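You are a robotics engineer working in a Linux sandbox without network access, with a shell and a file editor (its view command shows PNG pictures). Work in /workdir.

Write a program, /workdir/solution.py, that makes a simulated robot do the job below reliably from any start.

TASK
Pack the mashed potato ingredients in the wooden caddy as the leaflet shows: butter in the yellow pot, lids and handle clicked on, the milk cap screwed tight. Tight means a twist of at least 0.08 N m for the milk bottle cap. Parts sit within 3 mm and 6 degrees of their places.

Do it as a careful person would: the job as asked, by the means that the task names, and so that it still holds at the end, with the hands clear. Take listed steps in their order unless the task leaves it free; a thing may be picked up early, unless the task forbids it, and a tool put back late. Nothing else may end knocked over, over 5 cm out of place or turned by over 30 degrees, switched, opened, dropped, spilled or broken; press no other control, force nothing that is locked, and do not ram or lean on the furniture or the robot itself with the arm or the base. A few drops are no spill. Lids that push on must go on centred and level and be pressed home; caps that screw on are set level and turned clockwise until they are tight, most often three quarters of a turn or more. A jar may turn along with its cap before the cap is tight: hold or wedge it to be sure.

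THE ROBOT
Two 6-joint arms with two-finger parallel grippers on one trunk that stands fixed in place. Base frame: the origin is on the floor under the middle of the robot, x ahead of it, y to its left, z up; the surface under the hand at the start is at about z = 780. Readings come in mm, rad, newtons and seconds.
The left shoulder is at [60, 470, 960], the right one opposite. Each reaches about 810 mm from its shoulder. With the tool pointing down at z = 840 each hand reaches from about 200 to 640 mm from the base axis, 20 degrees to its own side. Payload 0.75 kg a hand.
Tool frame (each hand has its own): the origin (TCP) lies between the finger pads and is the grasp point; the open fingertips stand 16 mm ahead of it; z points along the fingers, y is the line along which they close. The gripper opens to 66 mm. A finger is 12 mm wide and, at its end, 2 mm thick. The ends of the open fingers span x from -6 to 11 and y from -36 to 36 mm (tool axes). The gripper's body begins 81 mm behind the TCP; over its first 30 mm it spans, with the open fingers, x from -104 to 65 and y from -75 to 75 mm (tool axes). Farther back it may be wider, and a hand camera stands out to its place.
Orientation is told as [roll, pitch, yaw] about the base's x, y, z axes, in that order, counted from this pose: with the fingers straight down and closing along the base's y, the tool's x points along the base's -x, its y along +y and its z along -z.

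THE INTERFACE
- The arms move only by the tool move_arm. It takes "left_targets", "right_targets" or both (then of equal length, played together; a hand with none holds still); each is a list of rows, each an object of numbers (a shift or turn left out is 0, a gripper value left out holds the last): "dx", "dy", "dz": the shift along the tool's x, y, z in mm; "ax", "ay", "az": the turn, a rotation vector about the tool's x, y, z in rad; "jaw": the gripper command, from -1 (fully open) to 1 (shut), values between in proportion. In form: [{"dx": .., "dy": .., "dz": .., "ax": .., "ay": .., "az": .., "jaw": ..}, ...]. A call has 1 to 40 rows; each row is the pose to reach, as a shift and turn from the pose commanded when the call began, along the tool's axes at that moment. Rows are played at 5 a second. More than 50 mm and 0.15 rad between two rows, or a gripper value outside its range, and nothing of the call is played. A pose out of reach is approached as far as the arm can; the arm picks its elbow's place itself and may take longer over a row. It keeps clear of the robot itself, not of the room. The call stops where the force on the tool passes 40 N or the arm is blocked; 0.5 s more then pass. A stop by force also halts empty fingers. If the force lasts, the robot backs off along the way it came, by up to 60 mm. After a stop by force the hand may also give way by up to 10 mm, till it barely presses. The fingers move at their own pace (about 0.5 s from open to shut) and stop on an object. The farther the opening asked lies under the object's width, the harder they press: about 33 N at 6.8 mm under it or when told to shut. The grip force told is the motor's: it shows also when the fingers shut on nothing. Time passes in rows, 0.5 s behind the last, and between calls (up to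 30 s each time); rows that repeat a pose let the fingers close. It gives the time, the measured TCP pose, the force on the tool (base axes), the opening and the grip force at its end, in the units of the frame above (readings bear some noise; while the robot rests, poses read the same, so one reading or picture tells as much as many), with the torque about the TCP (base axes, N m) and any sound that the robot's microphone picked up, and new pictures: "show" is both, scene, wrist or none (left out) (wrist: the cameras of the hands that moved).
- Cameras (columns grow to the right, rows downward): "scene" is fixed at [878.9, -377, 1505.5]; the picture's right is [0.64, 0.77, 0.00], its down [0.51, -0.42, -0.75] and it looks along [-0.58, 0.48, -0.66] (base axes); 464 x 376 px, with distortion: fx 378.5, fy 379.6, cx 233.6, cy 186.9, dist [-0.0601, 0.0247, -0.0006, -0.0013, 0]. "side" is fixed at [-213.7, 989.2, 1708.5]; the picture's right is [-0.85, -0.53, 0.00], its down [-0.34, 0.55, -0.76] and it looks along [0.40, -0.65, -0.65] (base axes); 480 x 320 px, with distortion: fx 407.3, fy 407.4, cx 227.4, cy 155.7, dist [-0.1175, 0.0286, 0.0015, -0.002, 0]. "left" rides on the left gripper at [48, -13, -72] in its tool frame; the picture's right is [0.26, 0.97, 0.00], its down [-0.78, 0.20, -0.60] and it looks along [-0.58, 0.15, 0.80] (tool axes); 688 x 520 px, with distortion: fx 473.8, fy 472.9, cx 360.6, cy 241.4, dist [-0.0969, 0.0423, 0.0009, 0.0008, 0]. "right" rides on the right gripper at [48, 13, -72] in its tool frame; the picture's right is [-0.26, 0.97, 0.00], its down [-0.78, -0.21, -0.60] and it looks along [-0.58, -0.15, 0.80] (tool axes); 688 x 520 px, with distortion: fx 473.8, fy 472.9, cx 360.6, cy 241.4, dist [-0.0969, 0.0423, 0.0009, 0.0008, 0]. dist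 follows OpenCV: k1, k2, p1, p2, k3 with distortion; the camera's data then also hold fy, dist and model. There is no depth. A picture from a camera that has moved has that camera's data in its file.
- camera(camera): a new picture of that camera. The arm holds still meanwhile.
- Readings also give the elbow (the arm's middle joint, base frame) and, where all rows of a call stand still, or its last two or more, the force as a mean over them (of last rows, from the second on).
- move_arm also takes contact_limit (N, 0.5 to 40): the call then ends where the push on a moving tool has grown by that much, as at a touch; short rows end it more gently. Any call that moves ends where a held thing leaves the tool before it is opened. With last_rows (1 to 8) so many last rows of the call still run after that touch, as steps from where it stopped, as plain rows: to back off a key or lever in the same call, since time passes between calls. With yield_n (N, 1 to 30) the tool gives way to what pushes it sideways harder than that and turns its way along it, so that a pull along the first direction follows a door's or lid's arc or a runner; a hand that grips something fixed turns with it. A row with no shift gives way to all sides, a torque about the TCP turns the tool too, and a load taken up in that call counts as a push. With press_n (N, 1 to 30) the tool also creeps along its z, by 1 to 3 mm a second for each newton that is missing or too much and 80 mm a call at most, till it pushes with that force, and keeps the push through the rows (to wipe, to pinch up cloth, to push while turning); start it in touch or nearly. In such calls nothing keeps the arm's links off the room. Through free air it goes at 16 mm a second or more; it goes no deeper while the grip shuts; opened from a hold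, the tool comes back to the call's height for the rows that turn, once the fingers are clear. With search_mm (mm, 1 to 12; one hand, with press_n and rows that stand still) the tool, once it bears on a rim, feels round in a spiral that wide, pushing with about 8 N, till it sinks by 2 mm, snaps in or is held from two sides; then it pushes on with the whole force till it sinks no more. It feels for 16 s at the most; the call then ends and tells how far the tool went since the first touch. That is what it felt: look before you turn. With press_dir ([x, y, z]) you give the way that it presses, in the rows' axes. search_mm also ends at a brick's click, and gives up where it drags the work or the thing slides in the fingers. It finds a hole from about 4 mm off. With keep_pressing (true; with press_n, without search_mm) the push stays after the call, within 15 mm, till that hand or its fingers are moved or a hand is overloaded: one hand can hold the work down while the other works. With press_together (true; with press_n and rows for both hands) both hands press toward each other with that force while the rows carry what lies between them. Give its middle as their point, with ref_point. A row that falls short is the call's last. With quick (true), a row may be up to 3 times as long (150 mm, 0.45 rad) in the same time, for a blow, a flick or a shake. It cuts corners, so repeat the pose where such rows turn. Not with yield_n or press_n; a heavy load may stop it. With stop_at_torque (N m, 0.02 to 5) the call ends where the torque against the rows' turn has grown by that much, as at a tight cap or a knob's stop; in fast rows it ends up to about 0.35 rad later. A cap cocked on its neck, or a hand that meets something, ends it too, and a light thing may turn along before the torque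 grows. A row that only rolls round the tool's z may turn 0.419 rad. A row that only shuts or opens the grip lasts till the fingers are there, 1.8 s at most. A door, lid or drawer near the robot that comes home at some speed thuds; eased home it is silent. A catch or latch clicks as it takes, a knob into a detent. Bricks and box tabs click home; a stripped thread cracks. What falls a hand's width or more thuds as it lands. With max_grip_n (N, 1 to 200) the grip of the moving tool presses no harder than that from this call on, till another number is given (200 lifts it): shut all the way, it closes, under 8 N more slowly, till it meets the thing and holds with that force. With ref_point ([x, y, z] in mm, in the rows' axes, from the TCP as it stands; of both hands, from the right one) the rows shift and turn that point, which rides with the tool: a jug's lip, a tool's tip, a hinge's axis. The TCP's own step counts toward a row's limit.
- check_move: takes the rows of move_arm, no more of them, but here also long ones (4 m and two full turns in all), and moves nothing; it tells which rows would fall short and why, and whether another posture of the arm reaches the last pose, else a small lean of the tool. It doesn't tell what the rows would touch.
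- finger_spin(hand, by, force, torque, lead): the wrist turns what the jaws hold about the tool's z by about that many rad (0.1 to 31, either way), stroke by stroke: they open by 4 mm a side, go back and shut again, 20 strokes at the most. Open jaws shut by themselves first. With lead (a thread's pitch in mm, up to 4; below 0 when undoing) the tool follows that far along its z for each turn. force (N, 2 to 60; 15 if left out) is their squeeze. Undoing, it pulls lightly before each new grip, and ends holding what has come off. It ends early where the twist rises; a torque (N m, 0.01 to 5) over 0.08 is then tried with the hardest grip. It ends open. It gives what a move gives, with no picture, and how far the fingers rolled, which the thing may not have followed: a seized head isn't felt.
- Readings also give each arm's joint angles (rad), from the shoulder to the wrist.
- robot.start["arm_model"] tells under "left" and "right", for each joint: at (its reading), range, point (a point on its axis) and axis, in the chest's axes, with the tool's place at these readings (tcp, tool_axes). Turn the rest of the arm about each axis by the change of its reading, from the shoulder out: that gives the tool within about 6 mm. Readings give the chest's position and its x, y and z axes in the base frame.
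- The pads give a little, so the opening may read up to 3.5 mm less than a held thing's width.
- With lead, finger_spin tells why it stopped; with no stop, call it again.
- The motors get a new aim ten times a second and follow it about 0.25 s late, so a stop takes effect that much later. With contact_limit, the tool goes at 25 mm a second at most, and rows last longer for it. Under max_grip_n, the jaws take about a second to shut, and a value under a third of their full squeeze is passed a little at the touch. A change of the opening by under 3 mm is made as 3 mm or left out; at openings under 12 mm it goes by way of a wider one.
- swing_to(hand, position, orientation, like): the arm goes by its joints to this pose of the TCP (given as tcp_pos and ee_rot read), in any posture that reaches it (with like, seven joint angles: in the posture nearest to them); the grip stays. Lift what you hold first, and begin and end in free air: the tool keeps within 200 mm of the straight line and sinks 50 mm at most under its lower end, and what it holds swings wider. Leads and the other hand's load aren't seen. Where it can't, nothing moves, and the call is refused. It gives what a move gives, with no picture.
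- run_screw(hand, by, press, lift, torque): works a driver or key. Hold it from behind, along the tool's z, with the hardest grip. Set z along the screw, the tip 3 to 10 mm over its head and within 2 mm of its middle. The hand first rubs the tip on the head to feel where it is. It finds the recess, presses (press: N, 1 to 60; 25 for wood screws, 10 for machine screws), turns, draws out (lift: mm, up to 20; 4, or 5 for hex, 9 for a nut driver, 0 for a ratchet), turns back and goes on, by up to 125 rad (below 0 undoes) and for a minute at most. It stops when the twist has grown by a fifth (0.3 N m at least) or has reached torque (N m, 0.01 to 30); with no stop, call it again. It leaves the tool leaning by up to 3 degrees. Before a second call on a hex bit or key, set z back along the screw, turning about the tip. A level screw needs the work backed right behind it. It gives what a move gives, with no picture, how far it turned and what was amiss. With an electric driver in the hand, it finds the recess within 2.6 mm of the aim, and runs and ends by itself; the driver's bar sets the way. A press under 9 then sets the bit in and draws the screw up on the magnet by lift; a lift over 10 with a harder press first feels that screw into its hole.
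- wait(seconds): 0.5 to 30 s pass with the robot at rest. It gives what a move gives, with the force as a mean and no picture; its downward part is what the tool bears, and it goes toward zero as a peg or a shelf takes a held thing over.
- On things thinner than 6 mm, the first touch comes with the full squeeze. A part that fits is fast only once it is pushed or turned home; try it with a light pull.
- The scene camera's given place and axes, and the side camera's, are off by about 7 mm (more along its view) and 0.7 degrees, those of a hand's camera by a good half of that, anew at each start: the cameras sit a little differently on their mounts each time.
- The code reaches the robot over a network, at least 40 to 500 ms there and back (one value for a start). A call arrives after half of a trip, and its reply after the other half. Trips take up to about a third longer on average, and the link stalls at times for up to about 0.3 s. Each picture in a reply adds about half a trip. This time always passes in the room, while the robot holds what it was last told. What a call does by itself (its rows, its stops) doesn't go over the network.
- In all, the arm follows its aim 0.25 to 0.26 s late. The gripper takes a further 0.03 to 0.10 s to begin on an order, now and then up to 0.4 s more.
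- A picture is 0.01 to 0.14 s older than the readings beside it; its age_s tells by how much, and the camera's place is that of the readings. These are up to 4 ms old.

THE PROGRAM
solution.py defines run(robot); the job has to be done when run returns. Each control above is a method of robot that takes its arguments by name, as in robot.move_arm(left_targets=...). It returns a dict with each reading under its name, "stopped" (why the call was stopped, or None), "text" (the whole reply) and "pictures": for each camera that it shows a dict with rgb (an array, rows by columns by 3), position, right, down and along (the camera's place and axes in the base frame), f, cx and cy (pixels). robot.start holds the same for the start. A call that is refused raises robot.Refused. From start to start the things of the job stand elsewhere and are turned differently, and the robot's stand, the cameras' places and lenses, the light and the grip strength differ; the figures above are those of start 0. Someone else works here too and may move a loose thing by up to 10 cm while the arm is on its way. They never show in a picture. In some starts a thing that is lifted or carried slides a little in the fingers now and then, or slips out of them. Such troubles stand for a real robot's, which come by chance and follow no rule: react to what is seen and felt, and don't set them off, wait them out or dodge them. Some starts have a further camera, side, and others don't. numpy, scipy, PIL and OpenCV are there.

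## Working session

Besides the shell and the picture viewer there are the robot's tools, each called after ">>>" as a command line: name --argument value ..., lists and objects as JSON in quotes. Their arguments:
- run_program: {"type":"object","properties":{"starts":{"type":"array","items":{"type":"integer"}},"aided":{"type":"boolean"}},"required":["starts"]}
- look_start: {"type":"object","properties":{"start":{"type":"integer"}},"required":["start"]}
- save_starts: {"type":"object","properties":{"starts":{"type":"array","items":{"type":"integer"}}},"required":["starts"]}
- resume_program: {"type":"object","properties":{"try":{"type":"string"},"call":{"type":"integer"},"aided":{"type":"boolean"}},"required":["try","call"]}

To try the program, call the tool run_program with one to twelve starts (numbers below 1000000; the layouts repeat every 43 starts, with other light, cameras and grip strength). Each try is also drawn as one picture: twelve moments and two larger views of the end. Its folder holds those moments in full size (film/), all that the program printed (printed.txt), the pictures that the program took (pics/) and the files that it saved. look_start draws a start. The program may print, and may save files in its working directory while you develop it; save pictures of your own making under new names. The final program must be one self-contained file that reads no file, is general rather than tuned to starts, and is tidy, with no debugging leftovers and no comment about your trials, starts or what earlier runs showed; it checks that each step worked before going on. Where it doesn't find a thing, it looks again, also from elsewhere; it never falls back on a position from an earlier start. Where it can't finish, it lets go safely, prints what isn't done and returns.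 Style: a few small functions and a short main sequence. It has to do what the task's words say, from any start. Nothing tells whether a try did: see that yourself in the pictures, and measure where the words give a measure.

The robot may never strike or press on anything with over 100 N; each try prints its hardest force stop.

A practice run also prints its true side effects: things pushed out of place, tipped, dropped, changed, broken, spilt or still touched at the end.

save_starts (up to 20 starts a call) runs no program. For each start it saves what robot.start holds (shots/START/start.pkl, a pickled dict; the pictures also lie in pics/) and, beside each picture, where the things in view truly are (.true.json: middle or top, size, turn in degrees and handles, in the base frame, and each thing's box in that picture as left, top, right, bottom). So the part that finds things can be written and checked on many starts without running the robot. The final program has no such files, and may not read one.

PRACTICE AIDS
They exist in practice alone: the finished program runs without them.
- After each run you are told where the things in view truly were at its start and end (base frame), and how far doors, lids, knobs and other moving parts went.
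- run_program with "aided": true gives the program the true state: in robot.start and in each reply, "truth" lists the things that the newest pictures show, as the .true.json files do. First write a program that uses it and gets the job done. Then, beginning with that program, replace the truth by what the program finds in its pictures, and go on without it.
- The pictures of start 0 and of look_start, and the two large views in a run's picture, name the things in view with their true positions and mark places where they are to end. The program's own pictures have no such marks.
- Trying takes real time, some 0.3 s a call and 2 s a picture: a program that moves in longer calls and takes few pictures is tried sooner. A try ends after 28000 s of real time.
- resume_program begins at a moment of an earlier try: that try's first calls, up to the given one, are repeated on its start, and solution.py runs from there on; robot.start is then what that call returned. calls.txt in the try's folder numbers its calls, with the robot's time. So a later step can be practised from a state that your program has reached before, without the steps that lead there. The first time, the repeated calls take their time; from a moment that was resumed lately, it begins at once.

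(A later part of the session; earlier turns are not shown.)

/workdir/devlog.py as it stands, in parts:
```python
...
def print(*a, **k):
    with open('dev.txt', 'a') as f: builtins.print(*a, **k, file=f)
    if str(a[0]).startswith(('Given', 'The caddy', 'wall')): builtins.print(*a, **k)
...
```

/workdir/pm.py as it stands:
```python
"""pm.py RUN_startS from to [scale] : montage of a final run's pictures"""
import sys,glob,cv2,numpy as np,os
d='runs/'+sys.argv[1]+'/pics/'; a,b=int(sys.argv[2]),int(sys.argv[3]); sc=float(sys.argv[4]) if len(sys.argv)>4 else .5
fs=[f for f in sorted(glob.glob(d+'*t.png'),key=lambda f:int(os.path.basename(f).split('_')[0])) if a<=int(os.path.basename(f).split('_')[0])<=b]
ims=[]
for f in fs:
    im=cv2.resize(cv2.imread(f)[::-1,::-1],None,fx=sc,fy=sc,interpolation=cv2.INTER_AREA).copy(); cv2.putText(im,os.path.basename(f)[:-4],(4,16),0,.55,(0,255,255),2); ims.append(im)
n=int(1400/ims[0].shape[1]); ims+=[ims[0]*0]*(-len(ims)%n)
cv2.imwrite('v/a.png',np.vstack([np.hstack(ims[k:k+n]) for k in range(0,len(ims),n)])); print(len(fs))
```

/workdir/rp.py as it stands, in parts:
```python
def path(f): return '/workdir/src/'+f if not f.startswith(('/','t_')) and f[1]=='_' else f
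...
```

```bash
cd /workdir && wc -l runs/065_start1034/calls.txt && sed -n 1,12p runs/065_start1034/calls.txt | cut -c1-250; echo ...; sed -n 560,650p runs/065_start1034/calls.txt | cut -c1-200; python3 pm.py 065_start1034 555 645 0.4
```

```text
797 runs/065_start1034/calls.txt
1 3.9 s move_arm
2 9.2 s move_arm
3 14.1 s move_arm
4 15.1 s move_arm
5 18.5 s move_arm
6 19.5 s move_arm
7 25.5 s move_arm
8 28.7 s move_arm
9 29.7 s move_arm
10 35.5 s move_arm
11 36.5 s move_arm
12 40.7 s move_arm
...
560 1549.6 s move_arm
561 1556.4 s move_arm
562 1558.0 s move_arm
563 1564.8 s move_arm
564 1566.0 s move_arm
565 1567.5 s move_arm
566 1574.1 s move_arm
567 1575.7 s move_arm
568 1582.5 s move_arm
569 1583.7 s move_arm
570 1585.9 s move_arm
571 1587.4 s move_arm
572 1590.2 s move_arm
573 1591.8 s move_arm
574 1592.8 s move_arm
575 1599.7 s move_arm
576 1601.7 s move_arm
577 1603.1 s move_arm
578 1607.5 s move_arm
579 1608.5 s move_arm
580 1610.9 s move_arm
581 1612.5 s move_arm
582 1616.2 s move_arm
583 1617.8 s move_arm
584 1620.2 s move_arm
585 1625.5 s move_arm
586 1626.5 s move_arm
587 1629.2 s move_arm
588 1630.7 s move_arm
589 1632.3 s move_arm
590 1633.9 s move_arm
591 1635.5 s move_arm
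592 1637.1 s move_arm
593 1640.7 s move_arm
594 1644.0 s move_arm
595 1644.9 s move_arm
596 1648.2 s move_arm
597 1650.6 s move_arm
598 1652.2 s move_arm
599 1653.9 s move_arm
600 1657.9 s move_arm
601 1659.5 s move_arm
602 1661.1 s move_arm
603 1662.9 s move_arm
604 1671.3 s move_arm
605 1672.9 s move_arm
606 1674.5 s move_arm
607 1678.0 s move_arm
608 1679.5 s move_arm
609 1680.5 s move_arm
610 1682.4 s move_arm
611 1688.7 s move_arm
612 1689.7 s move_arm
613 1692.1 s move_arm
614 1695.9 s move_arm
615 1697.5 s move_arm
616 1699.0 s move_arm
617 1700.6 s move_arm
618 1702.2 s move_arm
619 1704.8 s move_arm
620 1710.9 s move_arm
621 1711.9 s move_arm
622 1714.0 s move_arm
623 1718.0 s move_arm
624 1720.5 s move_arm
625 1721.5 s move_arm
626 1724.7 s move_arm
627 1726.7 s move_arm
628 1730.6 s move_arm
629 1732.2 s move_arm
630 1734.0 s move_arm
631 1735.6 s move_arm
632 1744.0 s move_arm
633 1745.7 s move_arm
634 1747.1 s move_arm
635 1750.5 s move_arm
636 1752.1 s move_arm
637 1753.1 s move_arm
638 1755.4 s move_arm
639 1761.7 s move_arm
640 1763.3 s move_arm
641 1764.3 s move_arm
642 1766.7 s move_arm
643 1768.2 s move_arm
644 1771.2 s move_arm
645 1772.8 s move_arm
646 1775.4 s move_arm
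647 1781.8 s move_arm
648 1785.0 s move_arm
649 1787.2 s move_arm
650 1788.1 s move_arm
7
```

```bash
cd /workdir && ls runs/065_start1034/pics | grep png | sort -n | awk -F_ '$1>=480 && $1<=720' | tr '\n' ' '; echo; awk '{print $1, $2, $2-p; p=$2}' runs/065_start1034/calls.txt | sed -n 470,570p | awk '{printf "%s:%.1f ", $1, $3}'; echo; cat src/d_arm.py
```

```text
482_left.png 498_left.png 502_left.png 509_left.png 524_left.png 528_right.png 539_right.png 554_right.png 557_right.png 565_right.png 584_right.png 590_left.png 630_left.png 635_right.png 642_right.png 652_right.png 666_right.png 669_right.png 678_right.png 683_right.png 695_right.png 699_right.png 708_right.png 
470:2.7 471:1.4 472:1.0 473:5.7 474:1.3 475:5.3 476:1.0 477:2.4 478:1.5 479:1.6 480:5.8 481:1.6 482:2.2 483:2.6 484:4.4 485:3.9 486:1.0 487:3.4 488:1.9 489:1.8 490:1.7 491:1.6 492:1.6 493:3.6 494:1.5 495:1.6 496:1.6 497:1.4 498:4.6 499:1.6 500:2.7 501:1.0 502:2.5 503:5.5 504:1.0 505:2.9 506:2.8 507:1.5 508:2.6 509:5.5 510:2.7 511:1.0 512:3.3 513:2.4 514:1.9 515:1.6 516:1.6 517:1.5 518:1.7 519:1.6 520:8.4 521:1.8 522:3.6 523:1.2 524:2.2 525:1.6 526:2.8 527:1.5 528:1.4 529:5.1 530:0.9 531:7.1 532:1.7 533:1.4 534:6.3 535:1.0 536:2.5 537:2.8 538:1.6 539:1.6 540:1.6 541:4.2 542:1.6 543:6.8 544:1.2 545:1.5 546:6.8 547:1.6 548:6.8 549:1.2 550:1.6 551:6.8 552:1.6 553:6.8 554:1.2 555:1.5 556:6.9 557:1.5 558:6.8 559:1.2 560:1.6 561:6.8 562:1.6 563:6.8 564:1.2 565:1.5 566:6.6 567:1.6 568:6.8 569:1.2 570:2.2 


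# ---------------------------------------------------------------- the arms

CADDY_GUESS = np.array([420.0, 0, 792])
STIFFNESS, SAG = np.array([350, 190, 450, 50, 120, 20]), 5.5e-5
ERROR_SIZES = np.array([40, 40, 8, 0.012, 0.012, 0.08, 0.04, 0.04, 0.06, 0.06, 0.07, 1, 1, 1.5, 0.004, 0.004])
VIEW_NOISE = spread(0.4, 0.4, 0.5, 0.0015, 0.0015, 0.001)


class Trouble(Exception):
    """A step did not work out."""


def jaw(gap):
    return {} if gap is None else {"jaw": float(np.clip(1 - 2 * gap / OPEN, -1, 1))}


def slack(q):
    """How far (rad) each motor's aim has to lead before friction lets its joint follow."""
    return np.array([2, 14 + 9 * np.sin(q[1]), 6, 2.5, 3, 4]) / 1000


class Arm:
    """An arm in terms of its read joint angles, and the errors that lead from these to its true pose."""

    def __init__(self, robot, hand):
        self.robot, self.hand, self.side = robot, hand, 1 if hand == "left" else -1
        model = robot.start["arm_model"][hand]
        points = np.array(model["point"] + [model["tcp"]])[[1, 3, 5, 7]]
        self.shoulder = points[0] + robot.start["chest position"]
        self.lengths = np.linalg.norm(np.diff(points, axis=0), axis=1)
        self.base, self.errors, self.error_doubt = pose(self.shoulder - CADDY_GUESS), np.zeros(16), spread(*ERROR_SIZES)
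        self.sightings, self.lag, self.held, self.grasp = [], np.zeros(6), None, np.eye(4)
        self.joints, self.other, self.heard = None, None, ""
        self.home = self.solve(pose([200, 0, 150], DOWN))
        self.read(robot.start)
        picture = robot.start["pictures"][hand]
        axes = Rotation.from_matrix(np.array([picture[key] for key in ("right", "down", "along")]).T).as_matrix()
        self.mount = inverse(self.tool) @ pose(picture["position"] - CADDY_GUESS, axes)
        self.view = View(picture, self.mount, self.gap)

    def read(self, reply):
        axes = Rotation.from_euler("xyz", reply[self.hand + "_ee_rot"]).as_matrix() @ DOWN
        joints = self.solve(pose(reply[self.hand + "_tcp_pos"] - self.shoulder, axes))
        if self.joints is not None:
            self.lag = self.lag - (joints - self.joints)
        self.joints, self.gap = joints, reply[self.hand + "_finger_gap"]
        self.reply = reply  # dev
        self.heard += reply.get("heard") or ""

    def call(self, rows, **options):
        try:
            reply = self.robot.move_arm(**{self.hand + "_targets": rows}, **options)
        except self.robot.Refused as refusal:
            raise Trouble(refusal) from None
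        self.read(reply)
        self.other.read(reply)
        return reply

    # kinematics

    def chain(self, q):
        """The tool's pose from the shoulder, for joint angles counted from the arm standing straight up."""
        swivel = turn(q[0] * Z)
        upper, fore = swivel @ turn(q[1] * Y), swivel @ turn((q[1] + q[2]) * Y)
        tool = fore @ turn(q[3] * Z) @ turn(q[4] * Y) @ turn(q[5] * Z)
        return pose(self.lengths @ [upper[:, 2], fore[:, 2], tool[:, 2]], tool)

    def solve(self, T):
        a, b, c = self.lengths
        wrist = T[:3, 3] - c * T[:3, 2]
        elbow = np.arccos(np.clip((wrist @ wrist - a * a - b * b) / (2 * a * b), -1, 1))
        swivel = np.arctan2(wrist[1], wrist[0])
        lean = np.arctan2(np.hypot(*wrist[:2]), wrist[2]) - np.arctan2(b * np.sin(elbow), a + b * np.cos(elbow))
        R = (turn(swivel * Z) @ turn((lean + elbow) * Y)).T @ T[:3, :3]
        return np.array([swivel, lean, elbow, np.arctan2(R[1, 2], R[0, 2]), np.arccos(np.clip(R[2, 2], -1, 1)),
                         np.arctan2(R[2, 1], -R[2, 0])])

    def true(self, q, errors=None):
        e = self.errors if errors is None else errors
        return self.base @ pose(e[:3], turn([e[3], e[4], 0])) @ self.chain(q + e[5:11]) @ from_twist([*e[11:], 0])

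    def angles(self, T):
        """The readings at which the tool truly is at T."""
        e = self.errors
        root = self.base @ pose(e[:3], turn([e[3], e[4], 0]))
        return self.solve(inverse(root) @ T @ inverse(from_twist([*e[11:], 0]))) - e[5:11]

    @property
    def tool(self):
        return self.true(self.joints)

    def forearm(self, q):
        wrist = self.true(q) @ pose(-self.lengths[2] * Z)
        return wrist @ pose(axes=(turn(q[3] * Z) @ turn(q[4] * Y) @ turn(q[5] * Z)).T)

    @property
    def bodies(self):
        return [(PALM + finger_shape(round(self.gap)), self.tool), (FOREARM, self.forearm(self.joints))]

    def dots(self, q):
        """Points on the forearm, the hand and what it holds."""
        own = [PALM_DOTS, finger_dots(round(self.gap))] + ([apply(self.grasp, self.held.dots)] if self.held else [])
        return np.vstack([apply(self.true(q), np.vstack(own)), apply(self.forearm(q), FOREARM_DOTS)])

    def room(self, q):
        """How far (rad) a posture lies inside the joints' ranges and away from the stretched arm and wrist."""
        elbow = min(q[2], q[2] + self.errors[7])
        return min(elbow - 0.3, 2.8 - q[2], 1.38 - q[1], 2.2 - abs(q[0]), 1.5 - abs(q[3]), q[4] - 0.3,
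                   2.15 - q[4], 2.95 - abs(q[5]))

    def leeway(self, q, gap):
        """How far (mm) the hand is from the robot's stand and the arm's column, which the robot keeps it away from."""
        x, y, z = apply(self.chain(q), np.vstack([PALM_DOTS, finger_dots(gap)])).T
        return min(np.maximum(x - 121, z + 133).min(), np.maximum(np.hypot(x, y) - 96, z + 55).min())

    # calibration

    def learn(self, camera, knowledge):
        """Takes in where the camera truly is and fits the arm's errors to all such sightings."""
        weight = knowledge @ np.linalg.inv(np.eye(6) + in_outer_frame(camera, VIEW_NOISE) @ knowledge)
        self.sightings.append((self.joints, inverse(camera @ inverse(self.mount)), weight))
        for _ in range(3 if len(self.sightings) < 5 else 1):
            normal = np.diag(ERROR_SIZES ** -2.0)
            pull = -normal @ self.errors
            for q, back, weight in self.sightings:
                J = slopes(lambda e: self.true(q, e), self.errors, ERROR_SIZES / 1000)
                miss = to_twist(self.true(q) @ back)
                weighted = J.T @ weight / (1 + (len(self.sightings) > 4) * (miss @ weight @ miss) / 30)
                normal, pull = normal + weighted @ J, pull - weighted @ miss
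            self.errors, self.error_doubt = self.errors + np.linalg.solve(normal, pull), np.linalg.inv(normal)

    def camera_doubt(self):
        J = slopes(lambda e: self.true(self.joints, e), self.errors, ERROR_SIZES / 1000)
        return J @ self.error_doubt @ J.T + in_outer_frame(self.tool @ self.mount, VIEW_NOISE)

    def snap(self):
        view = View(self.call([{}], show="wrist")["pictures"][self.hand], self.mount, self.gap)
        view.pose, view.wood, self.view = self.tool @ self.mount, self.view.wood, view
        return view

    # motion

    def aims(self, path, force=np.zeros(3)):
        """The motors' aims for a path: each joint leads by its friction's slack and by its give under a rising force."""
        last, way, aims = self.joints, np.zeros(6), []
        for k, q in enumerate(path):
            pads = np.array([apply(self.true(q + change), PAD) for change in np.eye(7, 6) / 1000])
            q = q + (pads[:6] - pads[6]) @ force * min(k / 4, 1) / STIFFNESS
            way, last = np.clip(way + (q - last) / (slack(q) if force.any() else 0.001), -1, 1), q
            aims.append(q + way * slack(q))
        return aims

    def command(self, q):
        """The pose to ask for, given that the shoulder sags the more the farther the arm reaches."""
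        return self.chain(q - np.eye(6)[1] * SAG * np.hypot(*self.chain(q)[:2, 3]))

    def drive(self, aims, gap=None):
        """Leads the motors' aim through these postures, in steps that the robot accepts."""
        last, twists = self.command(self.joints + self.lag), []
        back = inverse(last)
        for T in map(self.command, aims):
            n = int(strides(last, T, 48, 0.14)) + 1
            twists += [to_twist(back @ between(last, T, (k + 1) / n)).tolist() for k in range(n)]
            last = T
        reply = self.call([dict(zip(("dx", "dy", "dz", "ax", "ay", "az"), twist), **jaw(gap)) for twist in twists])
        self.lag = aims[-1] - self.joints
        if reply["stopped"]:
            self.lag = np.zeros(6)
            raise Trouble(f"the {self.hand} hand was stopped: {reply['stopped']}")
        return reply

    def play(self, path, gap=None):
        """Plays postures as rows; the joints end in the middle of their slack, and a small miss is learnt as an offset."""
        aims, play, small = self.aims(path), slack(path[-1]), 0.002 + 0.04 * np.abs(path[-1] - self.joints).max()
        self.drive(aims + [aims[-1], aims[-1], path[-1]], gap)
        led = np.abs(aims[-1] - path[-1]) > 0.9 * play
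        self.lag = np.clip(self.lag - led * np.clip(self.lag, -small, small), -play, play)

    def follow(self, path, gap=None):
        for k in range(0, len(path), 24):
            self.play(path[k:k + 24], gap)

    def bear(self, path, force):
        """Follows a path while pushing with a force, and lets up; gives the load and the twist felt at the path's end."""
        reply = self.drive(self.aims([path[0]] * 4 + path, np.array(force)))
        self.drive([path[-1]] * 2)
        return reply[self.hand + "_force"][2], -self.chain(self.joints)[:3, 2] @ reply[self.hand + "_torque"]

    def press(self, forces):
        """Presses straight down with one force after another, till the last part gripped is heard to snap home."""
        for force in takewhile(lambda force: "snap" not in self.heard, forces):
            self.bear([self.joints] * 3, -force * Z)
            print('    press', force, self.heard)  # dev

    def arc(self, start, goal):
        """A smooth way through joint space."""
        poses = [self.chain(start + share * (goal - start)) for share in np.linspace(0, 1, 9)]
        worst = max(strides(A, B, 36, 0.11) for A, B in zip(poses, poses[1:]))
        t = np.linspace(0, 1, int(8 * 1.3 * worst) + 3)[1:]
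        eased = t - 0.3 * np.sin(2 * np.pi * t) / (2 * np.pi)
        return [start + share * (goal - start) for share in eased]

    def straight(self, T, step):
        """A straight way for the tool, in rows of so many mm."""
        n = int(strides(self.tool, T, step, step / 300)) + 1
        return [self.angles(between(self.tool, T, (k + 1) / n)) for k in range(n)]

    def reach(self, T, step=6, gap=None):
        self.follow(self.straight(T, step), gap)

    def trim(self, T, tolerance, lever=30, tries=5):
        """Corrects the tool's pose till it is that near to T sideways, a lever's length from the tool too."""
        for _ in range(tries):
            miss = to_twist(inverse(pose(T[:3, 3])) @ self.tool @ inverse(pose(axes=T[:3, :3])))
            if np.hypot(*miss[:2]) + lever * abs(miss[5]) < tolerance and abs(miss[2]) < 2:
                return
            self.play([self.angles(shifted(T, np.clip(miss[2], -1.5, 1.5) * Z))])

    def set_jaws(self, gap, **options):
        self.call([jaw(gap)] * 3, **options)
```

View /workdir/v/a.png

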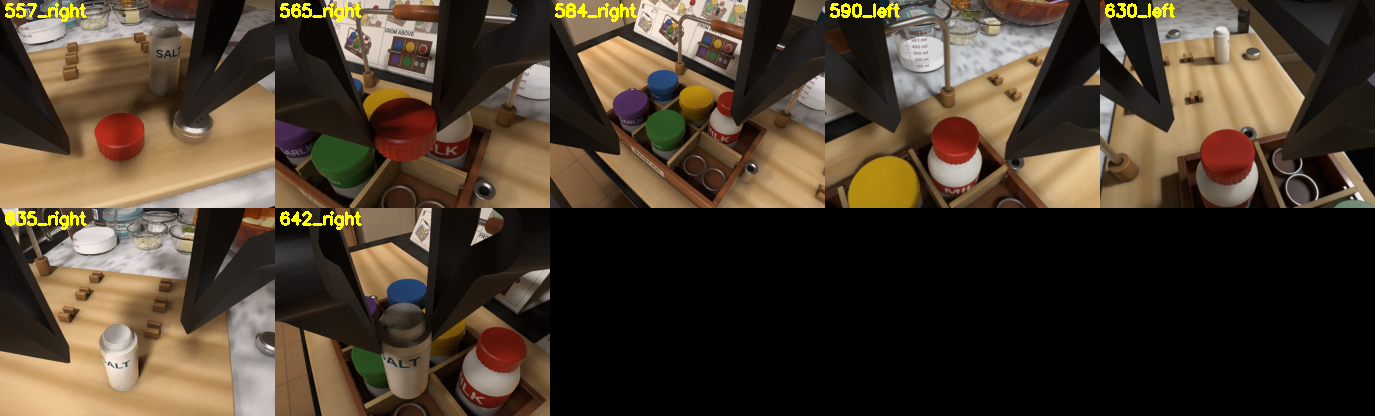

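```bash
cd /workdir && ls runs/065_start1034/pics | grep png | sort -n | awk -F_ '$1>=200 && $1<=482' | tr '\n' ' '; python3 pm.py 065_start1034 270 420 0.4; cat src/i_carry.py
```

```text
201_right.png 207_right.png 210_right.png 216_right.png 219_right.png 221_right.png 230_right.png 240_left.png 244_left.png 250_left.png 253_left.png 260_left.png 263_left.png 270_left.png 273_left.png 278_left.png 280_left.png 289_left.png 297_left.png 309_left.png 312_left.png 319_left.png 325_left.png 328_left.png 338_left.png 347_left.png 350_left.png 361_left.png 369_left.png 372_left.png 383_left.png 394_left.png 398_left.png 408_left.png 426_left.png 429_left.png 435_left.png 450_left.png 453_left.png 470_left.png 474_left.png 482_left.png 21


# ---------------------------------------------------------------- taking and leaving parts

def hovers(bench, arm, part, grip):
    """Postures over the part from which the open hand's camera sees it well."""
    bodies, lead = bench.obstacles() + arm.other.bodies, part.height - part.hold + 28
    options = [(abs(x) / 40 + abs(y) / 30 + abs(z) / 20, arm.angles(part.pose @ grip @ pose([15 + x, y, z - lead])))
               for x, y, z in corners((0, -15, 15, -30), (0, -20, 20), (0, -20, 12))]
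    return choices(options, lambda q: 0 if arm.room(q) > 0 and clearance(arm.dots(q), bodies) > 4 else np.inf, 0.06)


def spot(bench, part, view):
    """Measures the pose of a resting part in a view; tells whether it is there."""
    if part.packed:
        part.pose = part.home @ pose((inverse(part.home) @ part.pose)[:3, 3] * [1, 1, 0])
    doubt = part.rest_doubt(part.pose, 3)
    doubt[2, 2] = 0.1 if part.packed else doubt[2, 2] + 2.25

    def search(guess):
        fit = Search(part.shape, guess, doubt, [view], bench.obstacles(part))
        agreement = np.exp(-np.sum((fit.pose - part.pose)[:2, 3] ** 2) / 32)
        expected = 0.15 * agreement - 0.1 * part.packed * (1 - agreement)
        return fit.quality * part.credit(view, fit.pose) + expected - 3 / max(fit.count - 10, 1), fit

    merit, fit = search(part.pose)
    if merit < 0.7:
        merit, fit = max([(merit, fit), *map(search, part.pose @ part.strays)], key=first)
    note(view, 'spot', part, fit)  # dev
    if merit < 0.51 - part.leniency:
        return False
    part.pose = fit.pose
    if isinstance(part, Round) and part.pose[2, 2] < 0.3:
        _, flipped = search(part.pose @ pose(part.height * Z, DOWN))
        if flipped.quality * flipped.count > fit.quality * fit.count:
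            part.pose = flipped.pose
            raise Trouble(f"the {part.name} lies the other way round")
    return True


def approaches(bench, part, carry):
    """Measures a part from close by and brings the open fingers to it; yields the pose in which they are to hold it."""
    arm, lean = carry.arm, inverse(part.pose) @ carry.start
    park(bench, arm.other)
    arm.set_jaws(OPEN)
    for q in islice(hovers(bench, arm, part, lean @ carry.grip), 2) if carry.cost < np.inf else ():
        travel(bench, arm, q)
        view = look(arm)
        part.failed_grips.append(carry.start @ carry.grip)
        if (not part.packed or track(bench, view)) and spot(bench, part, view):
            tool = part.pose @ lean @ carry.grip
            before = tool @ pose(-(part.height - part.hold + 12) * Z)
            arm.reach(before, gap=part.width + 14)
            arm.trim(before, 1.5)
            arm.reach(tool, 2.5)
            arm.trim(tool, 1.2)
            tell('grip', to_twist(inverse(tool) @ arm.tool), arm)  # dev
            yield part.pose @ lean
    if not part.packed:
        part.lose(part.pose)
    raise Trouble(f"the {part.name} is not where it was, or out of reach")


def fills(arm, part):
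    """Whether the fingers stand as they do on this part."""
    return part.width - 2.5 - 0.12 * part.width < arm.gap < part.width + 2.5


def take(bench, part, carry):
    """Grips a part; gives the arm that holds it."""
    arm, grip = carry.arm, carry.grip
    for T in approaches(bench, part, carry):
        arm.set_jaws(0, max_grip_n=part.squeeze)
        if fills(arm, part):
            part.failed_grips, part.leniency = part.failed_grips[:-1], 0
            grasp = inverse(arm.tool) @ T
            centre = apply(grasp, apply(grip, PAD))
            square = np.cross(grasp[:3, :3] @ grip[:3, 1], Y) * isinstance(part, (Divider, Cube))
            arm.held, arm.grasp, arm.heard = part, pose(centre * [1, 0, 1], turn(square)) @ pose(-centre) @ grasp, ""
            return arm
        withdraw(arm, part)
        part.missed.append(part.pose)


def drag(bench, part):
    """Draws a flat part out from beside the robot's stand, where the fingers cannot get round it, with their tips."""
    arm, bodies = bench.arms[int(part.pose[1, 3] < 0)], bench.obstacles(part)
    grip = grip_pose((part.height + 14) * Z, 0, -0.2)
    twins = reaches(arm, spins(part.pose, np.pi / 12), grip, 25)
    cost, start = cheapest(twins, lambda T: crowding(arm, part, T, grip, OPEN, bodies))
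    T = next(approaches(bench, part, Carry(cost, arm, grip, part.pose if start is None else start, None)))
    way = max((40 * turn(heading * Z) @ X for heading in (0, 0.4, -0.4, 0.8, -0.8)),
              key=lambda way: clearance(apply(T, part.dots) + way + 8 * Z, bodies, 7))
    arm.set_jaws(10)
    arm.reach(shifted(arm.tool, -(8 + len(part.missed)) * Z), 2)
    arm.bear(arm.straight(shifted(arm.tool, way), 3), -8 * Z)
    tell('dragged', to_twist(inverse(T @ grip) @ arm.tool), arm)  # dev
    arm.reach(shifted(arm.tool, 25 * Z))
    part.pose = shifted(T, way)


def withdraw(arm, part):
    arm.set_jaws(part.width + part.opening)
    arm.reach(arm.tool @ pose(-(part.height - part.hold + 20) * Z), 4)
    arm.set_jaws(OPEN)


def release(arm):
    part, arm.held = arm.held, None
    part.pose = arm.tool @ arm.grasp
    withdraw(arm, part)


def hover(bench, arm, end):
    travel(bench, arm, arm.angles(shifted(end, (arm.held.depth + 15) * Z) @ inverse(arm.grasp)))


def lift_to(bench, arm, end):
    """Lifts the held part clear and carries it to above a pose."""
    arm.reach(shifted(arm.tool, (20 if isinstance(arm.held, Round) else 32) * Z), 4)
    hover(bench, arm, end)


def offer(bench, arm, part):
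    """A pose between the arms, leaning to the free one, in which that one can take the part from the other."""
    giver, taker = copy(arm), copy(arm.other)
    middle, taker.other = (giver.base + taker.base)[:3, 3] / 2 + 280 * X, giver
    poses = [pose(middle, turn(yaw * Z) @ turn(arm.side * roll * X)) for yaw, roll in product(TILTS[2:27:3], (0.6, 0.8, 1))]

    def surcharge(T):
        giver.joints = arm.angles(T @ inverse(arm.grasp))
        return stance(bench, taker, part, T, T).cost

    cost, end = cheapest(reaches(arm, np.vstack([spins(T, np.pi) for T in poses]), inverse(arm.grasp), 0), surcharge)
    print('offer', arm.hand, '%.2f' % cost, inverse(arm.grasp).round(2).tolist(), arm.gap, end is not None and fmt(end[:3, 2] * 10))  # dev
    if end is None:
        raise Trouble(f"the {part.name} cannot be handed over")
    return end


def hand_over(bench, part):
    """Picks a fallen divider up and holds it out till the other hand has taken it; gives that hand's plan."""
    plank, fallen, part.pose = Plank(part), part.pose, None
    try:
        giver = take(bench, plank, best_stance(bench, plank, fallen, fallen))
        lift_to(bench, giver, shifted(offer(bench, giver, part), -(part.depth + 15) * Z))
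        part.pose = giver.tool @ giver.grasp
        carry, direct = plan(bench, part)
        take(bench, part, carry)
    finally:
        part.lose(fallen)
    release(giver)
    park(bench, giver)
    return carry, direct


def set_down(arm, end):
    bring(arm, end, 8, 2.5)
    bring(arm, end, 0, step=2)
    arm.bear([arm.joints], -2 * Z)
    part = arm.held
    release(arm)
    part.pose = end


def watch(bench, arm, views):
    """Measures in views of the hand at rest how the part sits in it, and where its seat is; tells whether it could."""
    part, guess, fits = arm.held, arm.tool @ arm.grasp, []
    for view in views:
        if not track(bench, view, [(part.shape, guess)]):
            return False
        view.pose = inverse(bench.caddy.pose) @ view.pose
    for view in views:
        view.pose = bench.caddy.pose @ view.pose
    slip = np.array([1.5, 0.5 if view is arm.view else 1, 2, 0.015, 0.04, 0.012])
    for scale, reach, swing in [(1, 6, 0), (2, 10, 0), (4, 14, 0)] + [(3, 8, swing) for swing in part.swings]:
        start = arm.tool @ pose(PAD, turn(swing * Y)) @ pose(-PAD) @ arm.grasp
        doubt = in_outer_frame(inverse(arm.grasp) @ pose(PAD), spread(*slip * np.where(part.slides, scale, 1)))
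        fit = Search(part.detail or part.shape, start, doubt + part.play, views, bench.things(), reach)
        for v in views: note(v, 'held' if v is view else None, part, fit, guess)  # dev
        fits += [(fit.quality - 0.01 * scale - 0.08 * abs(swing) ** 0.5, fit.pose)] * int(fit.found)
        if fit.found and fit.quality > 0.7:
            break
    if fits:
        arm.grasp = inverse(arm.tool) @ max(fits, key=first)[1]
    view.covers.append((part.shape, arm.tool @ arm.grasp))
    return bool(fits) and (part.seat is bench.caddy or spot(bench, part.seat, view))


def vantages(bench, arm):
    """Postures near the present one from which the hand's camera sees the caddy and the seat past the held part."""
    part, view, bodies = arm.held, copy(arm.view), bench.obstacles() + arm.other.bodies
    view.fingers = finger_shape(arm.gap)

    def surcharge(q):
        if arm.room(q) < 0 or clearance(arm.dots(q), bodies) < min(clearance(arm.dots(arm.joints), bodies), 8):
            return np.inf
        view.pose, covers = arm.true(q) @ arm.mount, [(part.shape, arm.true(q) @ arm.grasp)]
        counts = [len(view.shown(*thing.body, bench.things(thing) + covers)) for thing in (bench.caddy, part.seat)]
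        return 3 * np.maximum(1 - np.divide(counts, (100, 55)), 0).sum()

    shifts = corners(range(-75, 76, 25), range(-75, 76, 25), (0, 25, 60))
    return choices([(np.linalg.norm(by) / 100, arm.angles(shifted(arm.tool, by))) for by in shifts], surcharge, 0.08)


def sight(bench, arm):
    """Measures the held part and its place with the hand's own camera; gives the place, turned as the part is."""
    part, start = arm.held, arm.joints
    for q in islice(vantages(bench, arm), 3):
        travel(bench, arm, q)
        if watch(bench, arm, [look(arm)]):
            if tilt_of(arm, q) > 0.3:
                raise Trouble(f"the {part.name} has swung in the fingers")
            goal = facing(arm, part.goal)
            if np.abs(q - start).max() > 0.01:
                hover(bench, arm, goal)
            return goal
    raise Trouble(f"the {part.name} or its place is not to be seen")


def facing(arm, place):
    """That place, upright and turned as the held part is."""
    return pose(place[:3, 3], levelled(arm.tool @ arm.grasp, 0)[:3, :3])


def bring(arm, goal, height, tolerance=np.inf, step=4):
    """Brings the held part to that height above a goal."""
    tool = shifted(goal, height * Z) @ inverse(arm.grasp)
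    arm.reach(tool, step)
    arm.trim(tool, tolerance, tries=5 * (tolerance < np.inf))
    at('at %.0f' % height, arm, goal)  # dev


def rub(arm, place, start, end, wander):
    """Lowers the held part slowly while it wanders, so that it drops into the opening it meets."""
    tool = lambda numbers: place(*numbers) @ inverse(arm.grasp)
    arm.reach(tool(start), 3)
    arm.trim(tool(start), 1.5, 60, 2)
    arm.play([arm.angles(tool(numbers)) for numbers in start + SHARES * np.subtract(end, start) + wander])
```

View /workdir/v/a.png

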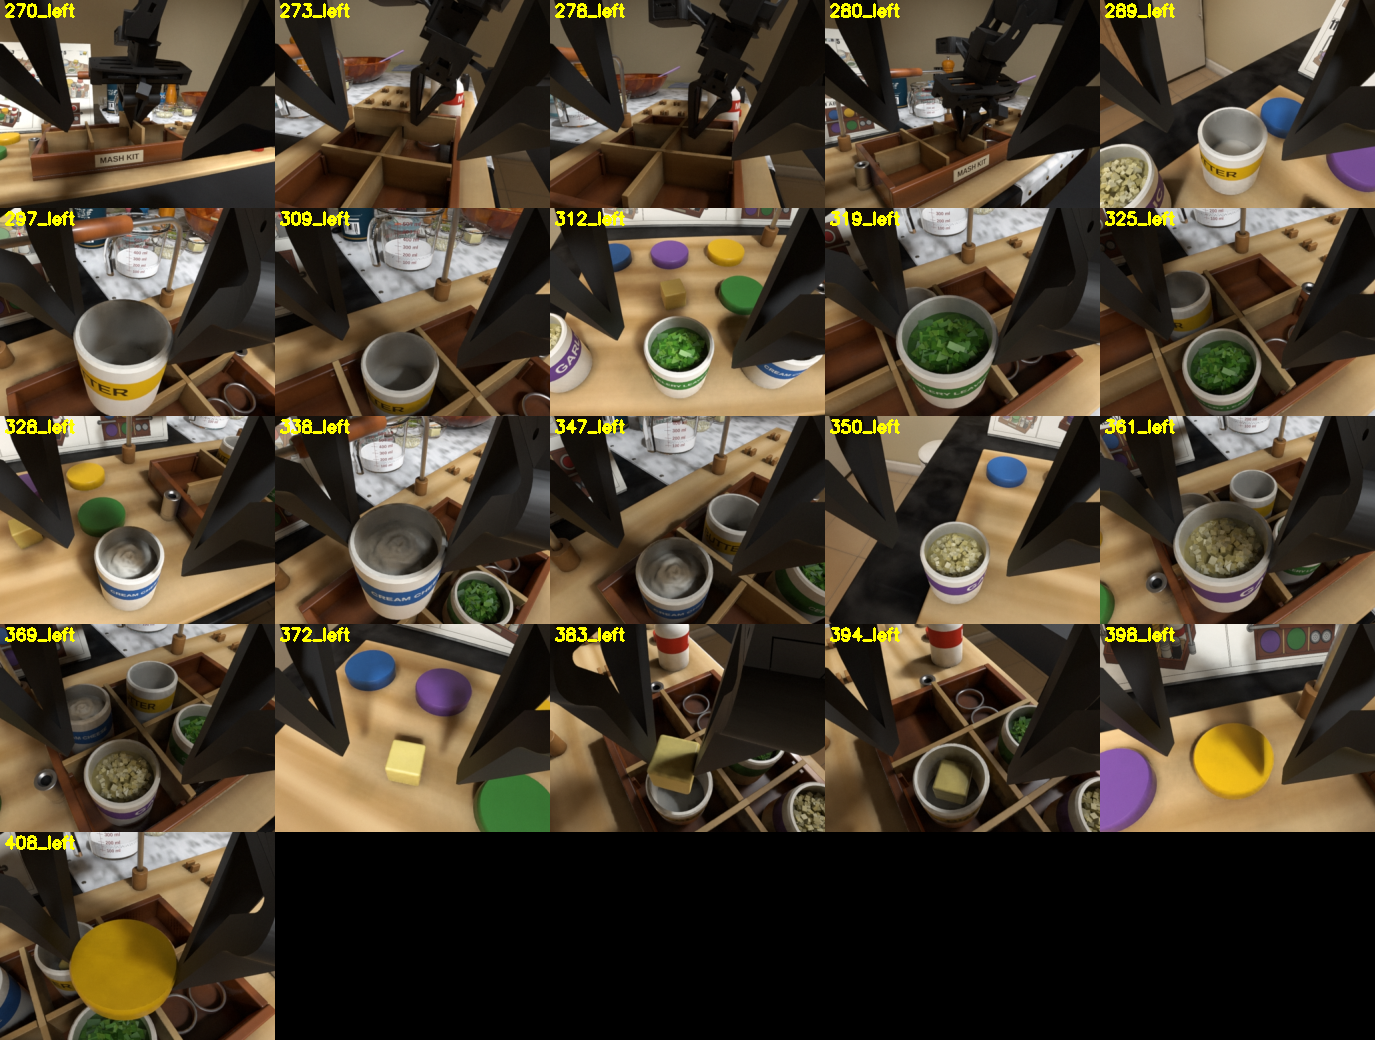

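```bash
cd /workdir && cat > bz.py <<'E'
"""post-drop butter pictures of a final run: finds the picture with a pale-yellow blob, before the first big yellow lid"""
import sys,glob,cv2,numpy as np,os
for d in sorted(glob.glob('runs/%s_start*'%sys.argv[1])):
    fs=sorted(glob.glob(d+'/pics/*t.png'),key=lambda f:int(os.path.basename(f).split('_')[0]))
    out=[]
    for f in fs:
        n=int(os.path.basename(f).split('_')[0])
        if n<250: continue
        im=cv2.imread(f); hsv=cv2.cvtColor(im,cv2.COLOR_BGR2HSV)
        y=((hsv[...,0]>18)&(hsv[...,0]<32)&(hsv[...,1]>200)&(hsv[...,2]>90)).sum()
        out.append((os.path.basename(f)[:-4],int(y)))
    k=next(i for i,(n,y) in enumerate(out) if y>35000)
    print(d,out[max(k-5,0):k+1])
E
python3 bz.py 065; cat src/b_model.py
```

```text
runs/065_start1024 [('731_right', 0), ('744_right', 631), ('756_right', 12449), ('768_right', 11696), ('772_left', 12013), ('779_right', 39349)]
runs/065_start1025 [('348_left', 1122), ('351_left', 0), ('360_left', 0), ('373_left', 6), ('376_left', 32007), ('384_left', 61442)]
runs/065_start1026 [('337_left', 377), ('340_left', 0), ('349_left', 0), ('358_left', 0), ('362_left', 29644), ('372_left', 55283)]
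runs/065_start1027 [('343_left', 1857), ('347_left', 0), ('355_left', 0), ('366_left', 95), ('371_left', 21674), ('380_left', 56035)]
runs/065_start1028 [('346_left', 1702), ('349_left', 4697), ('358_left', 0), ('365_left', 2803), ('368_left', 16624), ('376_left', 35699)]


# ---------------------------------------------------------------- the kit and the gripper

BOARD_X, BOARD_Y, TABLE = (-115.2, 175.2), (-420, 420), -12
WALL_TOP, FLOOR, SOCKET_Y, POST_X = 32.8, 6, 125.4, 145
DIVIDER_XS, DIVIDER_Y = (142.5, 97.5, 52.5), -280
OPEN, PAD, TIP = 66.0, np.array([3.6, 0, 10]), np.array([3.6, 0, 16])


def caddy_shape():
    outer, inner = ((-79.2, 79.2), (-116.3, 116.3)), ((-71.3, 71.3), (-108.4, 108.4))
    shape = Shape(lines=frame(*outer, WALL_TOP, 5) + frame(*inner, WALL_TOP, 6) + frame(*outer, 0.4, 7))
    shape.lines += [line(c, c + WALL_TOP * Z, 5) for c in corners(*outer, [0])]
    shape.lines += [circle(15.9, 15, 20, pose([-36.5, y, 0])) for y in (-57, -91.3)]
    shape += block(*outer, (0, FLOOR))
    for side in (1, -1):
        shape += block((side * inner[0][1], side * outer[0][1]), outer[1], (0, WALL_TOP))
        shape += block(outer[0], (side * inner[1][1], side * outer[1][1]), (0, WALL_TOP))
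        shape += turned([(9.6, 0), (9.6, 33.2)], [(9.6, 33.2)], pose([0, side * SOCKET_Y, 0]))
    return shape


def board_shape():
    shape = block(BOARD_X, BOARD_Y, (TABLE, -1.9)) + Shape(lines=frame(BOARD_X, BOARD_Y, -1.9, 8))
    for side in (1, -1):
        shape += turned([(10.9, 0), (10.9, 27)], [(10.9, 27), (10.9, 0.3)], pose([POST_X, side * SOCKET_Y, 0]))
    return shape


def room_shape():
    """What else the hands must keep clear of: the tops, the dividers' holders and the things behind the board."""
    shape = block(BOARD_X, BOARD_Y, (TABLE, 0)) + block((-900, 900), (-900, 900), (-200, TABLE))
    for x, y in product(DIVIDER_XS, (-55, 55)):
        shape += block((x - 10, x + 10), (DIVIDER_Y + y - 8, DIVIDER_Y + y + 8), (0, 13))
    shape += prism([(190, TABLE), (350, 250), (500, 250), (500, TABLE)], (10, 450))
    return shape + block((235, 600), (-430, 10), (TABLE, 150)) + block((205, 600), (-750, -425), (TABLE, 120))


@lru_cache(maxsize=None)
def finger_shape(gap):
    """Both fingers in the tool's frame."""
    blade = [[8.5, 0, 15.9], [-1.2, 0, 15.9], [8.5, 2.2, 15.9], [-1.2, 2.2, 15.9], [-23.4, 6.1, -45],
             [17, 19.4, -25], [17, 4, -25], [-30, 8, -64], [21, 35, -64], [-30, 35, -64]]
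    knuckle = [[x, y, z] for y in (4, 24) for x, z in ((16, -33), (22, -40), (25, -50), (24, -80), (-30, -80))]
    shape = Shape()
    for side in (1, -1):
        own = [(np.array(points) + gap / 2 * Y) * [1, side, 1] for points in (blade, knuckle)]
        outline = [line(own[0][a], own[0][b], 2) for a, b in ((1, 4), (2, 5), (0, 1))]
        shape += Shape([Solid(points) for points in own], outline)
    return shape


@lru_cache(maxsize=None)
def finger_dots(gap):
    return finger_shape(gap).dots(6)


PALM = (block((-35, 35), (-80, 80), (-116, -77)) + block((42, 74), (-28, 28), (-96, -61))
        + prism([(-119, -116), (-106, -88), (-35, -106), (-35, -140), (-66, -148)], (-29, 29))
        + block((-40, 40), (-40, 40), (-225, -116)))
FOREARM = block((-45, 45), (-45, 45), (-330, 0))
PALM_DOTS, FOREARM_DOTS = PALM.dots(13), FOREARM.dots(30)
CADDY, BOARD, ROOM = caddy_shape(), board_shape(), room_shape()
SCENE = CADDY + BOARD
POT_WALL = sum((block((21.6, 25), (-6.7, 6.7), (0, 55.8)).moved(T) for T in spins(np.eye(4), np.pi / 6)), Shape())


class Part:
    """A loose thing. Its frame has the origin in the middle of its foot; pose is None while it is not found."""

    squeeze, seat, spin_steps, depth, opening = 200, None, (np.pi / 12, np.pi / 12), 38, 7
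    leniency = 0  # how much fainter than usual it may show, as white does on marble
    leans = [(0, np.eye(4))]  # how the closing fingers may turn it, with a cost for each
    play, swings = np.zeros((6, 6)), ()  # how it may roll in the fingers, and the angles by which a knock may swing it
    detail = None  # a finer shape, for measuring it in the fingers
    slides = [True] * 6  # along and round which of the tool's axes it may slide far in the fingers
    strays = [pose(by) for by in corners((-12, 0, 12), (-12, 0, 12), [0])]  # where to look if it is not quite in its place

    def __init__(self, name, kind, shape, side, place, hold):
        self.name, self.kind, self.shape, self.side, self.place = name, kind, shape, side, place
        self.hold, self.width = hold
        self.pose, self.last, self.packed, self.missed, self.failed_grips = None, None, False, [], []
        self.dots, self.closes = shape.dots(6), kind in ("lid", "cap", "top")
        self.height = self.dots[:, 2].max()

    @property
    def goal(self):
        return self.seat.pose @ self.place

    @property
    def home(self):
        """Where it belongs once all that is under it stands in its place."""
        return self.seat.home @ self.place if self.seat else self.pose

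    @property
    def body(self):
        return self.shape, self.pose

    def rest_doubt(self, T, sideways):
        """How far the resting part's pose may lie from a guess."""
        if T[2, 2] > 0.995:
            return spread(sideways, sideways, 0.6, 0.006, 0.006, 0.3)
        return spread(sideways, sideways, sideways, 0.1, 0.1, 0.01)

    def credit(self, view, T):
        """How far, from 0 to 1, edges that put the part at T are to be believed."""
        return 1

    def seated(self, T):
        """Whether the part at T would rest on or in its seat."""
        miss = (T - self.goal)[:3, 3]
        return np.hypot(*miss[:2]) < 20 and miss[2] < 8

    def lose(self, place):
        """Notes that the part is no longer at the place where it was last known to be."""
        self.pose, self.last, self.packed = None, place, False

    def grips(self):
        """Pairs of a cost and a pose of the tool in the part's frame."""
        return [(0, grip_pose(self.hold * Z, 0, tilt)) for tilt in TILTS]


class Round(Part):
    """A turned part; paint gives colours by stretches of its profile, as (radius, height, radius, height, colour)."""

    def __init__(self, name, kind, colour, side, place, seat=None, squeeze=200):
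        profile, rims, paint, hold = ROUND_KINDS[kind]
        self.depth = {"lid": 10, "cap": 12, "top": 8, "shaker": 58}.get(kind, 38)
        super().__init__(name, kind, turned(profile, rims), side, pose(place), (hold, 2 * profile[0][0]))
        self.profile, self.rims, self.colour, self.seat, self.squeeze = profile, rims, colour, seat, squeeze
        self.paint = [(*stretch[:4], stretch[4] or colour) for stretch in paint]
        self.swings = (0.3, -0.3, 0.6, -0.6, 0.9, -0.9, 1.2, -1.2) * int(self.height > 40)

    def lose(self, place):
        super().lose(place)
        self.missed.append(place)


class Cube(Round):
    """The butter: sought like a round part, fitted and gripped by its faces."""

    spin_steps, opening, detail = (np.pi / 2, np.pi / 12), 3, rounded_cube(24.6, 1.5, pose(12.5 * Z))
    leans = [(3 * abs(spin), pose(axes=turn(spin * Z))) for spin in (0, 0.2, -0.2, 0.4, -0.4)]

    def __init__(self, name, seat):
        super().__init__(name, "cube", "butter", 1, (0, 0, 16), seat, squeeze=4)
        self.shape, self.width = box((-12.2, 12.2), (-12.2, 12.2), (0.3, 24.7)), 25


class Divider(Part):
    """A slotted plate that runs along its own x; it starts in its holder."""

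    spin_steps, slides = (np.pi, np.pi), [True, False] * 3
    leans = [(16 * abs(lean), pose(8 * Z, turn(lean * X)) @ pose(-8 * Z))
             for lean in (0, -0.06, -0.11, -0.15, -0.19, 0.06, 0.11, 0.15, 0.19)]
    strays = [pose([x, y, 0], turn(yaw * Z)) for x, y, yaw in corners((-7, 7), (-12, 0, 12), (-0.1, 0, 0.1))]

    def __init__(self, name, half, slots, start_x, place):
        ends = [-half] + [slot + side * 3.25 for slot in slots for side in (-1, 1)] + [half]
        bridge, shape = (0.2, 19) if slots[0] else (19, 37.8), Shape()
        for k, xs in enumerate(zip(ends, ends[1:])):
            shape += box(xs, (-2.5, 2.5), bridge if k % 2 else (0.2, 37.8), 4)
        super().__init__(name, "divider", shape, -1, place, (29, 5))
        self.half, self.slots, self.depth = half, slots, 26 if slots[0] else 38
        self.pose = pose([start_x, DIVIDER_Y, 0], turn(np.pi / 2 * Z))

    def rest_doubt(self, T, sideways):
        if T[2, 2] > 0.995:
            return spread(sideways, sideways, 1, 0.01, 0.005, 0.02)
        return spread(sideways, sideways, sideways, 0.08, 0.02, 0.02)

    def credit(self, view, T):
        points = apply(T, corners(np.linspace(8 - self.half, self.half - 8, 14), [0], (22, 32)))
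        wood = view.sample(view.likeness("wood"), apply(inverse(view.pose), points[view.sees(points, [])]))
        return (wood.sum() > 0.3 * len(wood)) * 0.85 ** sum(abs((inverse(T) @ place)[1, 3]) < 4 for place in self.missed)

    def grips(self):
        spots = [x for x in range(-80, 81, 10) if abs(x) < self.half - 15 and min(abs(x - np.array(self.slots))) > 12]
        return [((x / 60) ** 2, grip_pose([x, 0, self.hold], 0, tilt)) for x in spots for tilt in TILTS]


class Plank(Divider):
    """A divider that has fallen over and is taken by its edges."""

    leans = Part.leans

    def __init__(self, divider):
        vars(self).update(vars(divider), kind="plank", width=divider.height, hold=divider.height)

    def grips(self):
        spots = [side * x for side in (1, -1) for x in range(self.half - 7, 30, -10) if abs(x - max(self.slots)) > 12]
        return [(3 * abs(roll) + back / 5 - abs(x) / self.half + 1,
                 grip_pose([x, 0, self.height / 2], side * np.pi / 2 + roll, tilt) @ pose(-back * Z))
                for x, side, roll, tilt, back in product(spots, (1, -1), TILTS[9:20], TILTS[8:21:3], (1, 4, 6))]


class Handle(Part):
    """The bow of steel tube; it runs along its own x and starts in its posts."""

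    spin_steps, play = (np.pi, np.pi), in_outer_frame(pose(140 * Z), spread(0, 0, 0, 0.03, 0, 0))
    strays = [pose(axes=turn(lean * X)) for lean in (-0.06, 0.06)]

    def __init__(self):
        bend = [(SOCKET_Y - 22 + 22 * np.cos(angle), 0, 118 + 22 * np.sin(angle)) for angle in np.linspace(0, np.pi / 2, 4)]
        bow = np.array([(SOCKET_Y, 0, 2), *bend, (50, 0, 140)])
        shape = rod((-47, 0, 140), (47, 0, 140), 9.4, True)
        for side, (a, b) in product((1, -1), zip(bow, bow[1:])):
            shape += rod(a * [side, 1, 1], b * [side, 1, 1], 3.8, False)
        across = turn(np.pi / 2 * Z)
        super().__init__("handle", "handle", shape, -1, pose([0, 0, 8], across), (140, 19.4))
        self.pose, self.depth, self.half = pose([POST_X, 0, 0], across), 23, SOCKET_Y

    def rest_doubt(self, T, sideways):
        return spread(sideways, sideways / 2, 1, 0.03, 0.01, 0.01)

    def grips(self):
        return [(0, grip_pose(self.hold * Z, roll, tilt) @ pose(5 * Z)) for tilt in TILTS[::2] for roll in TILTS[::2]]


TILTS = np.radians(np.arange(-70, 71, 5))
ROUND_KINDS = {
    "pot": ([(25, 0), (25, 54), (23.5, 55.8)], [(24.8, 0.5), (25, 28.1), (25, 44.6), (25.1, 54.1), (21.6, 55.8)],
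            [(25, 3, 25, 25, "white"), (25, 31, 25, 42, None), (25, 33, 25, 40, None), (25, 47, 25, 53, "white")], 44),
    "lid": ([(28.2, 0), (28.2, 11.9)], [(28.2, 0.6), (28.15, 11.9)], [(28, 3, 28, 9, None), (24, 12, 8, 12, None)], 8),
    "cube": ([(14, 0), (14, 25)], [(14, 0), (14, 25)], [(13, 5, 13, 20, None), (9, 25, 3, 25, None)], 25),
    "bottle": ([(24.2, 0), (24.2, 60), (21.6, 67.5), (19, 72), (12.8, 76), (12.8, 91)],
               [(24.2, 2.1), (24.2, 32.7), (24.2, 55.4), (12.7, 91)],
               [(24, 6, 24, 28, "white"), (24, 36, 24, 52, None), (23, 62, 16, 74, "white"), (9, 91, 3, 91, "white")], 50),
    "cap": ([(17.4, 0), (17.4, 13.7)], [(17, 0), (17.4, 13.7)], [(17, 3, 17, 11, None), (14, 14, 4, 14, None)], 9),
    "shaker": ([(14, 0), (14, 56.3), (11.6, 56.3), (11.6, 61), (9.8, 63.2)], [(14, 1.1), (14, 56.3), (9.7, 63.2)],
               [(14, 5, 14, 25, None), (14, 30, 14, 52, None), (8, 63, 3, 63, None)], 45),
    "top": ([(14.3, 0), (14.3, 11), (12.2, 13.2)], [(14.3, 0.5), (14.3, 11), (11.8, 13.2)], [(11, 13, 4, 13, None)], 8),
}


def grip_pose(point, roll, tilt):
    """The tool's pose with its pads on a point, closing along y; a tilt above zero lowers the camera's side."""
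    return pose(point, turn(roll * X) @ turn(-tilt * Y) @ DOWN) @ pose(-PAD)


def kit():
    """The caddy, then the parts in the order of the leaflet."""
    caddy = Part("caddy", "caddy", CADDY, 0, None, (0, 0))
    caddy.pose, caddy.packed = np.eye(4), True
    dividers = [Divider("long divider", 108, [-37, 37], DIVIDER_XS[0], pose([0, 0, FLOOR], turn(np.pi / 2 * Z))),
                Divider("left short divider", 71, [0], DIVIDER_XS[2], pose([0, 37, FLOOR])),
                Divider("right short divider", 71, [0], DIVIDER_XS[1], pose([0, -37, FLOOR]))]
    cells = {"yellow": (37, 0), "green": (-37, 0), "blue": (37, 74), "purple": (-37, 74)}
    pots = {colour: Round(colour + " pot", "pot", colour, 1, (*cell, FLOOR), squeeze=13) for colour, cell in cells.items()}
    lids = [Round(colour + " lid", "lid", colour, 1, (0, 0, 48), pot) for colour, pot in pots.items()]
    bottle = Round("milk bottle", "bottle", "red", -1, (37, -74, FLOOR), squeeze=13)
    shakers = [Round("salt", "shaker", "white", -1, (-36.7, -57, FLOOR)),
               Round("pepper", "shaker", "dark", -1, (-36.7, -91.2, FLOOR))]
    tops = [Round(shaker.name + " top", "top", "steel", -1, (0, 0, 56.3), shaker) for shaker in shakers]
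    parts = [*dividers, *pots.values(), Cube("butter", pots["yellow"]), *lids, bottle,
             Round("milk cap", "cap", "red", -1, (0, 0, 80), bottle), *shakers, *tops, Handle()]
    for part in parts:
        part.seat = part.seat or caddy
    return [caddy, *parts]Traceback (most recent call last):
  File "/workdir/bz.py", line 12, in <module>
    k=next(i for i,(n,y) in enumerate(out) if y>35000)
StopIteration
```

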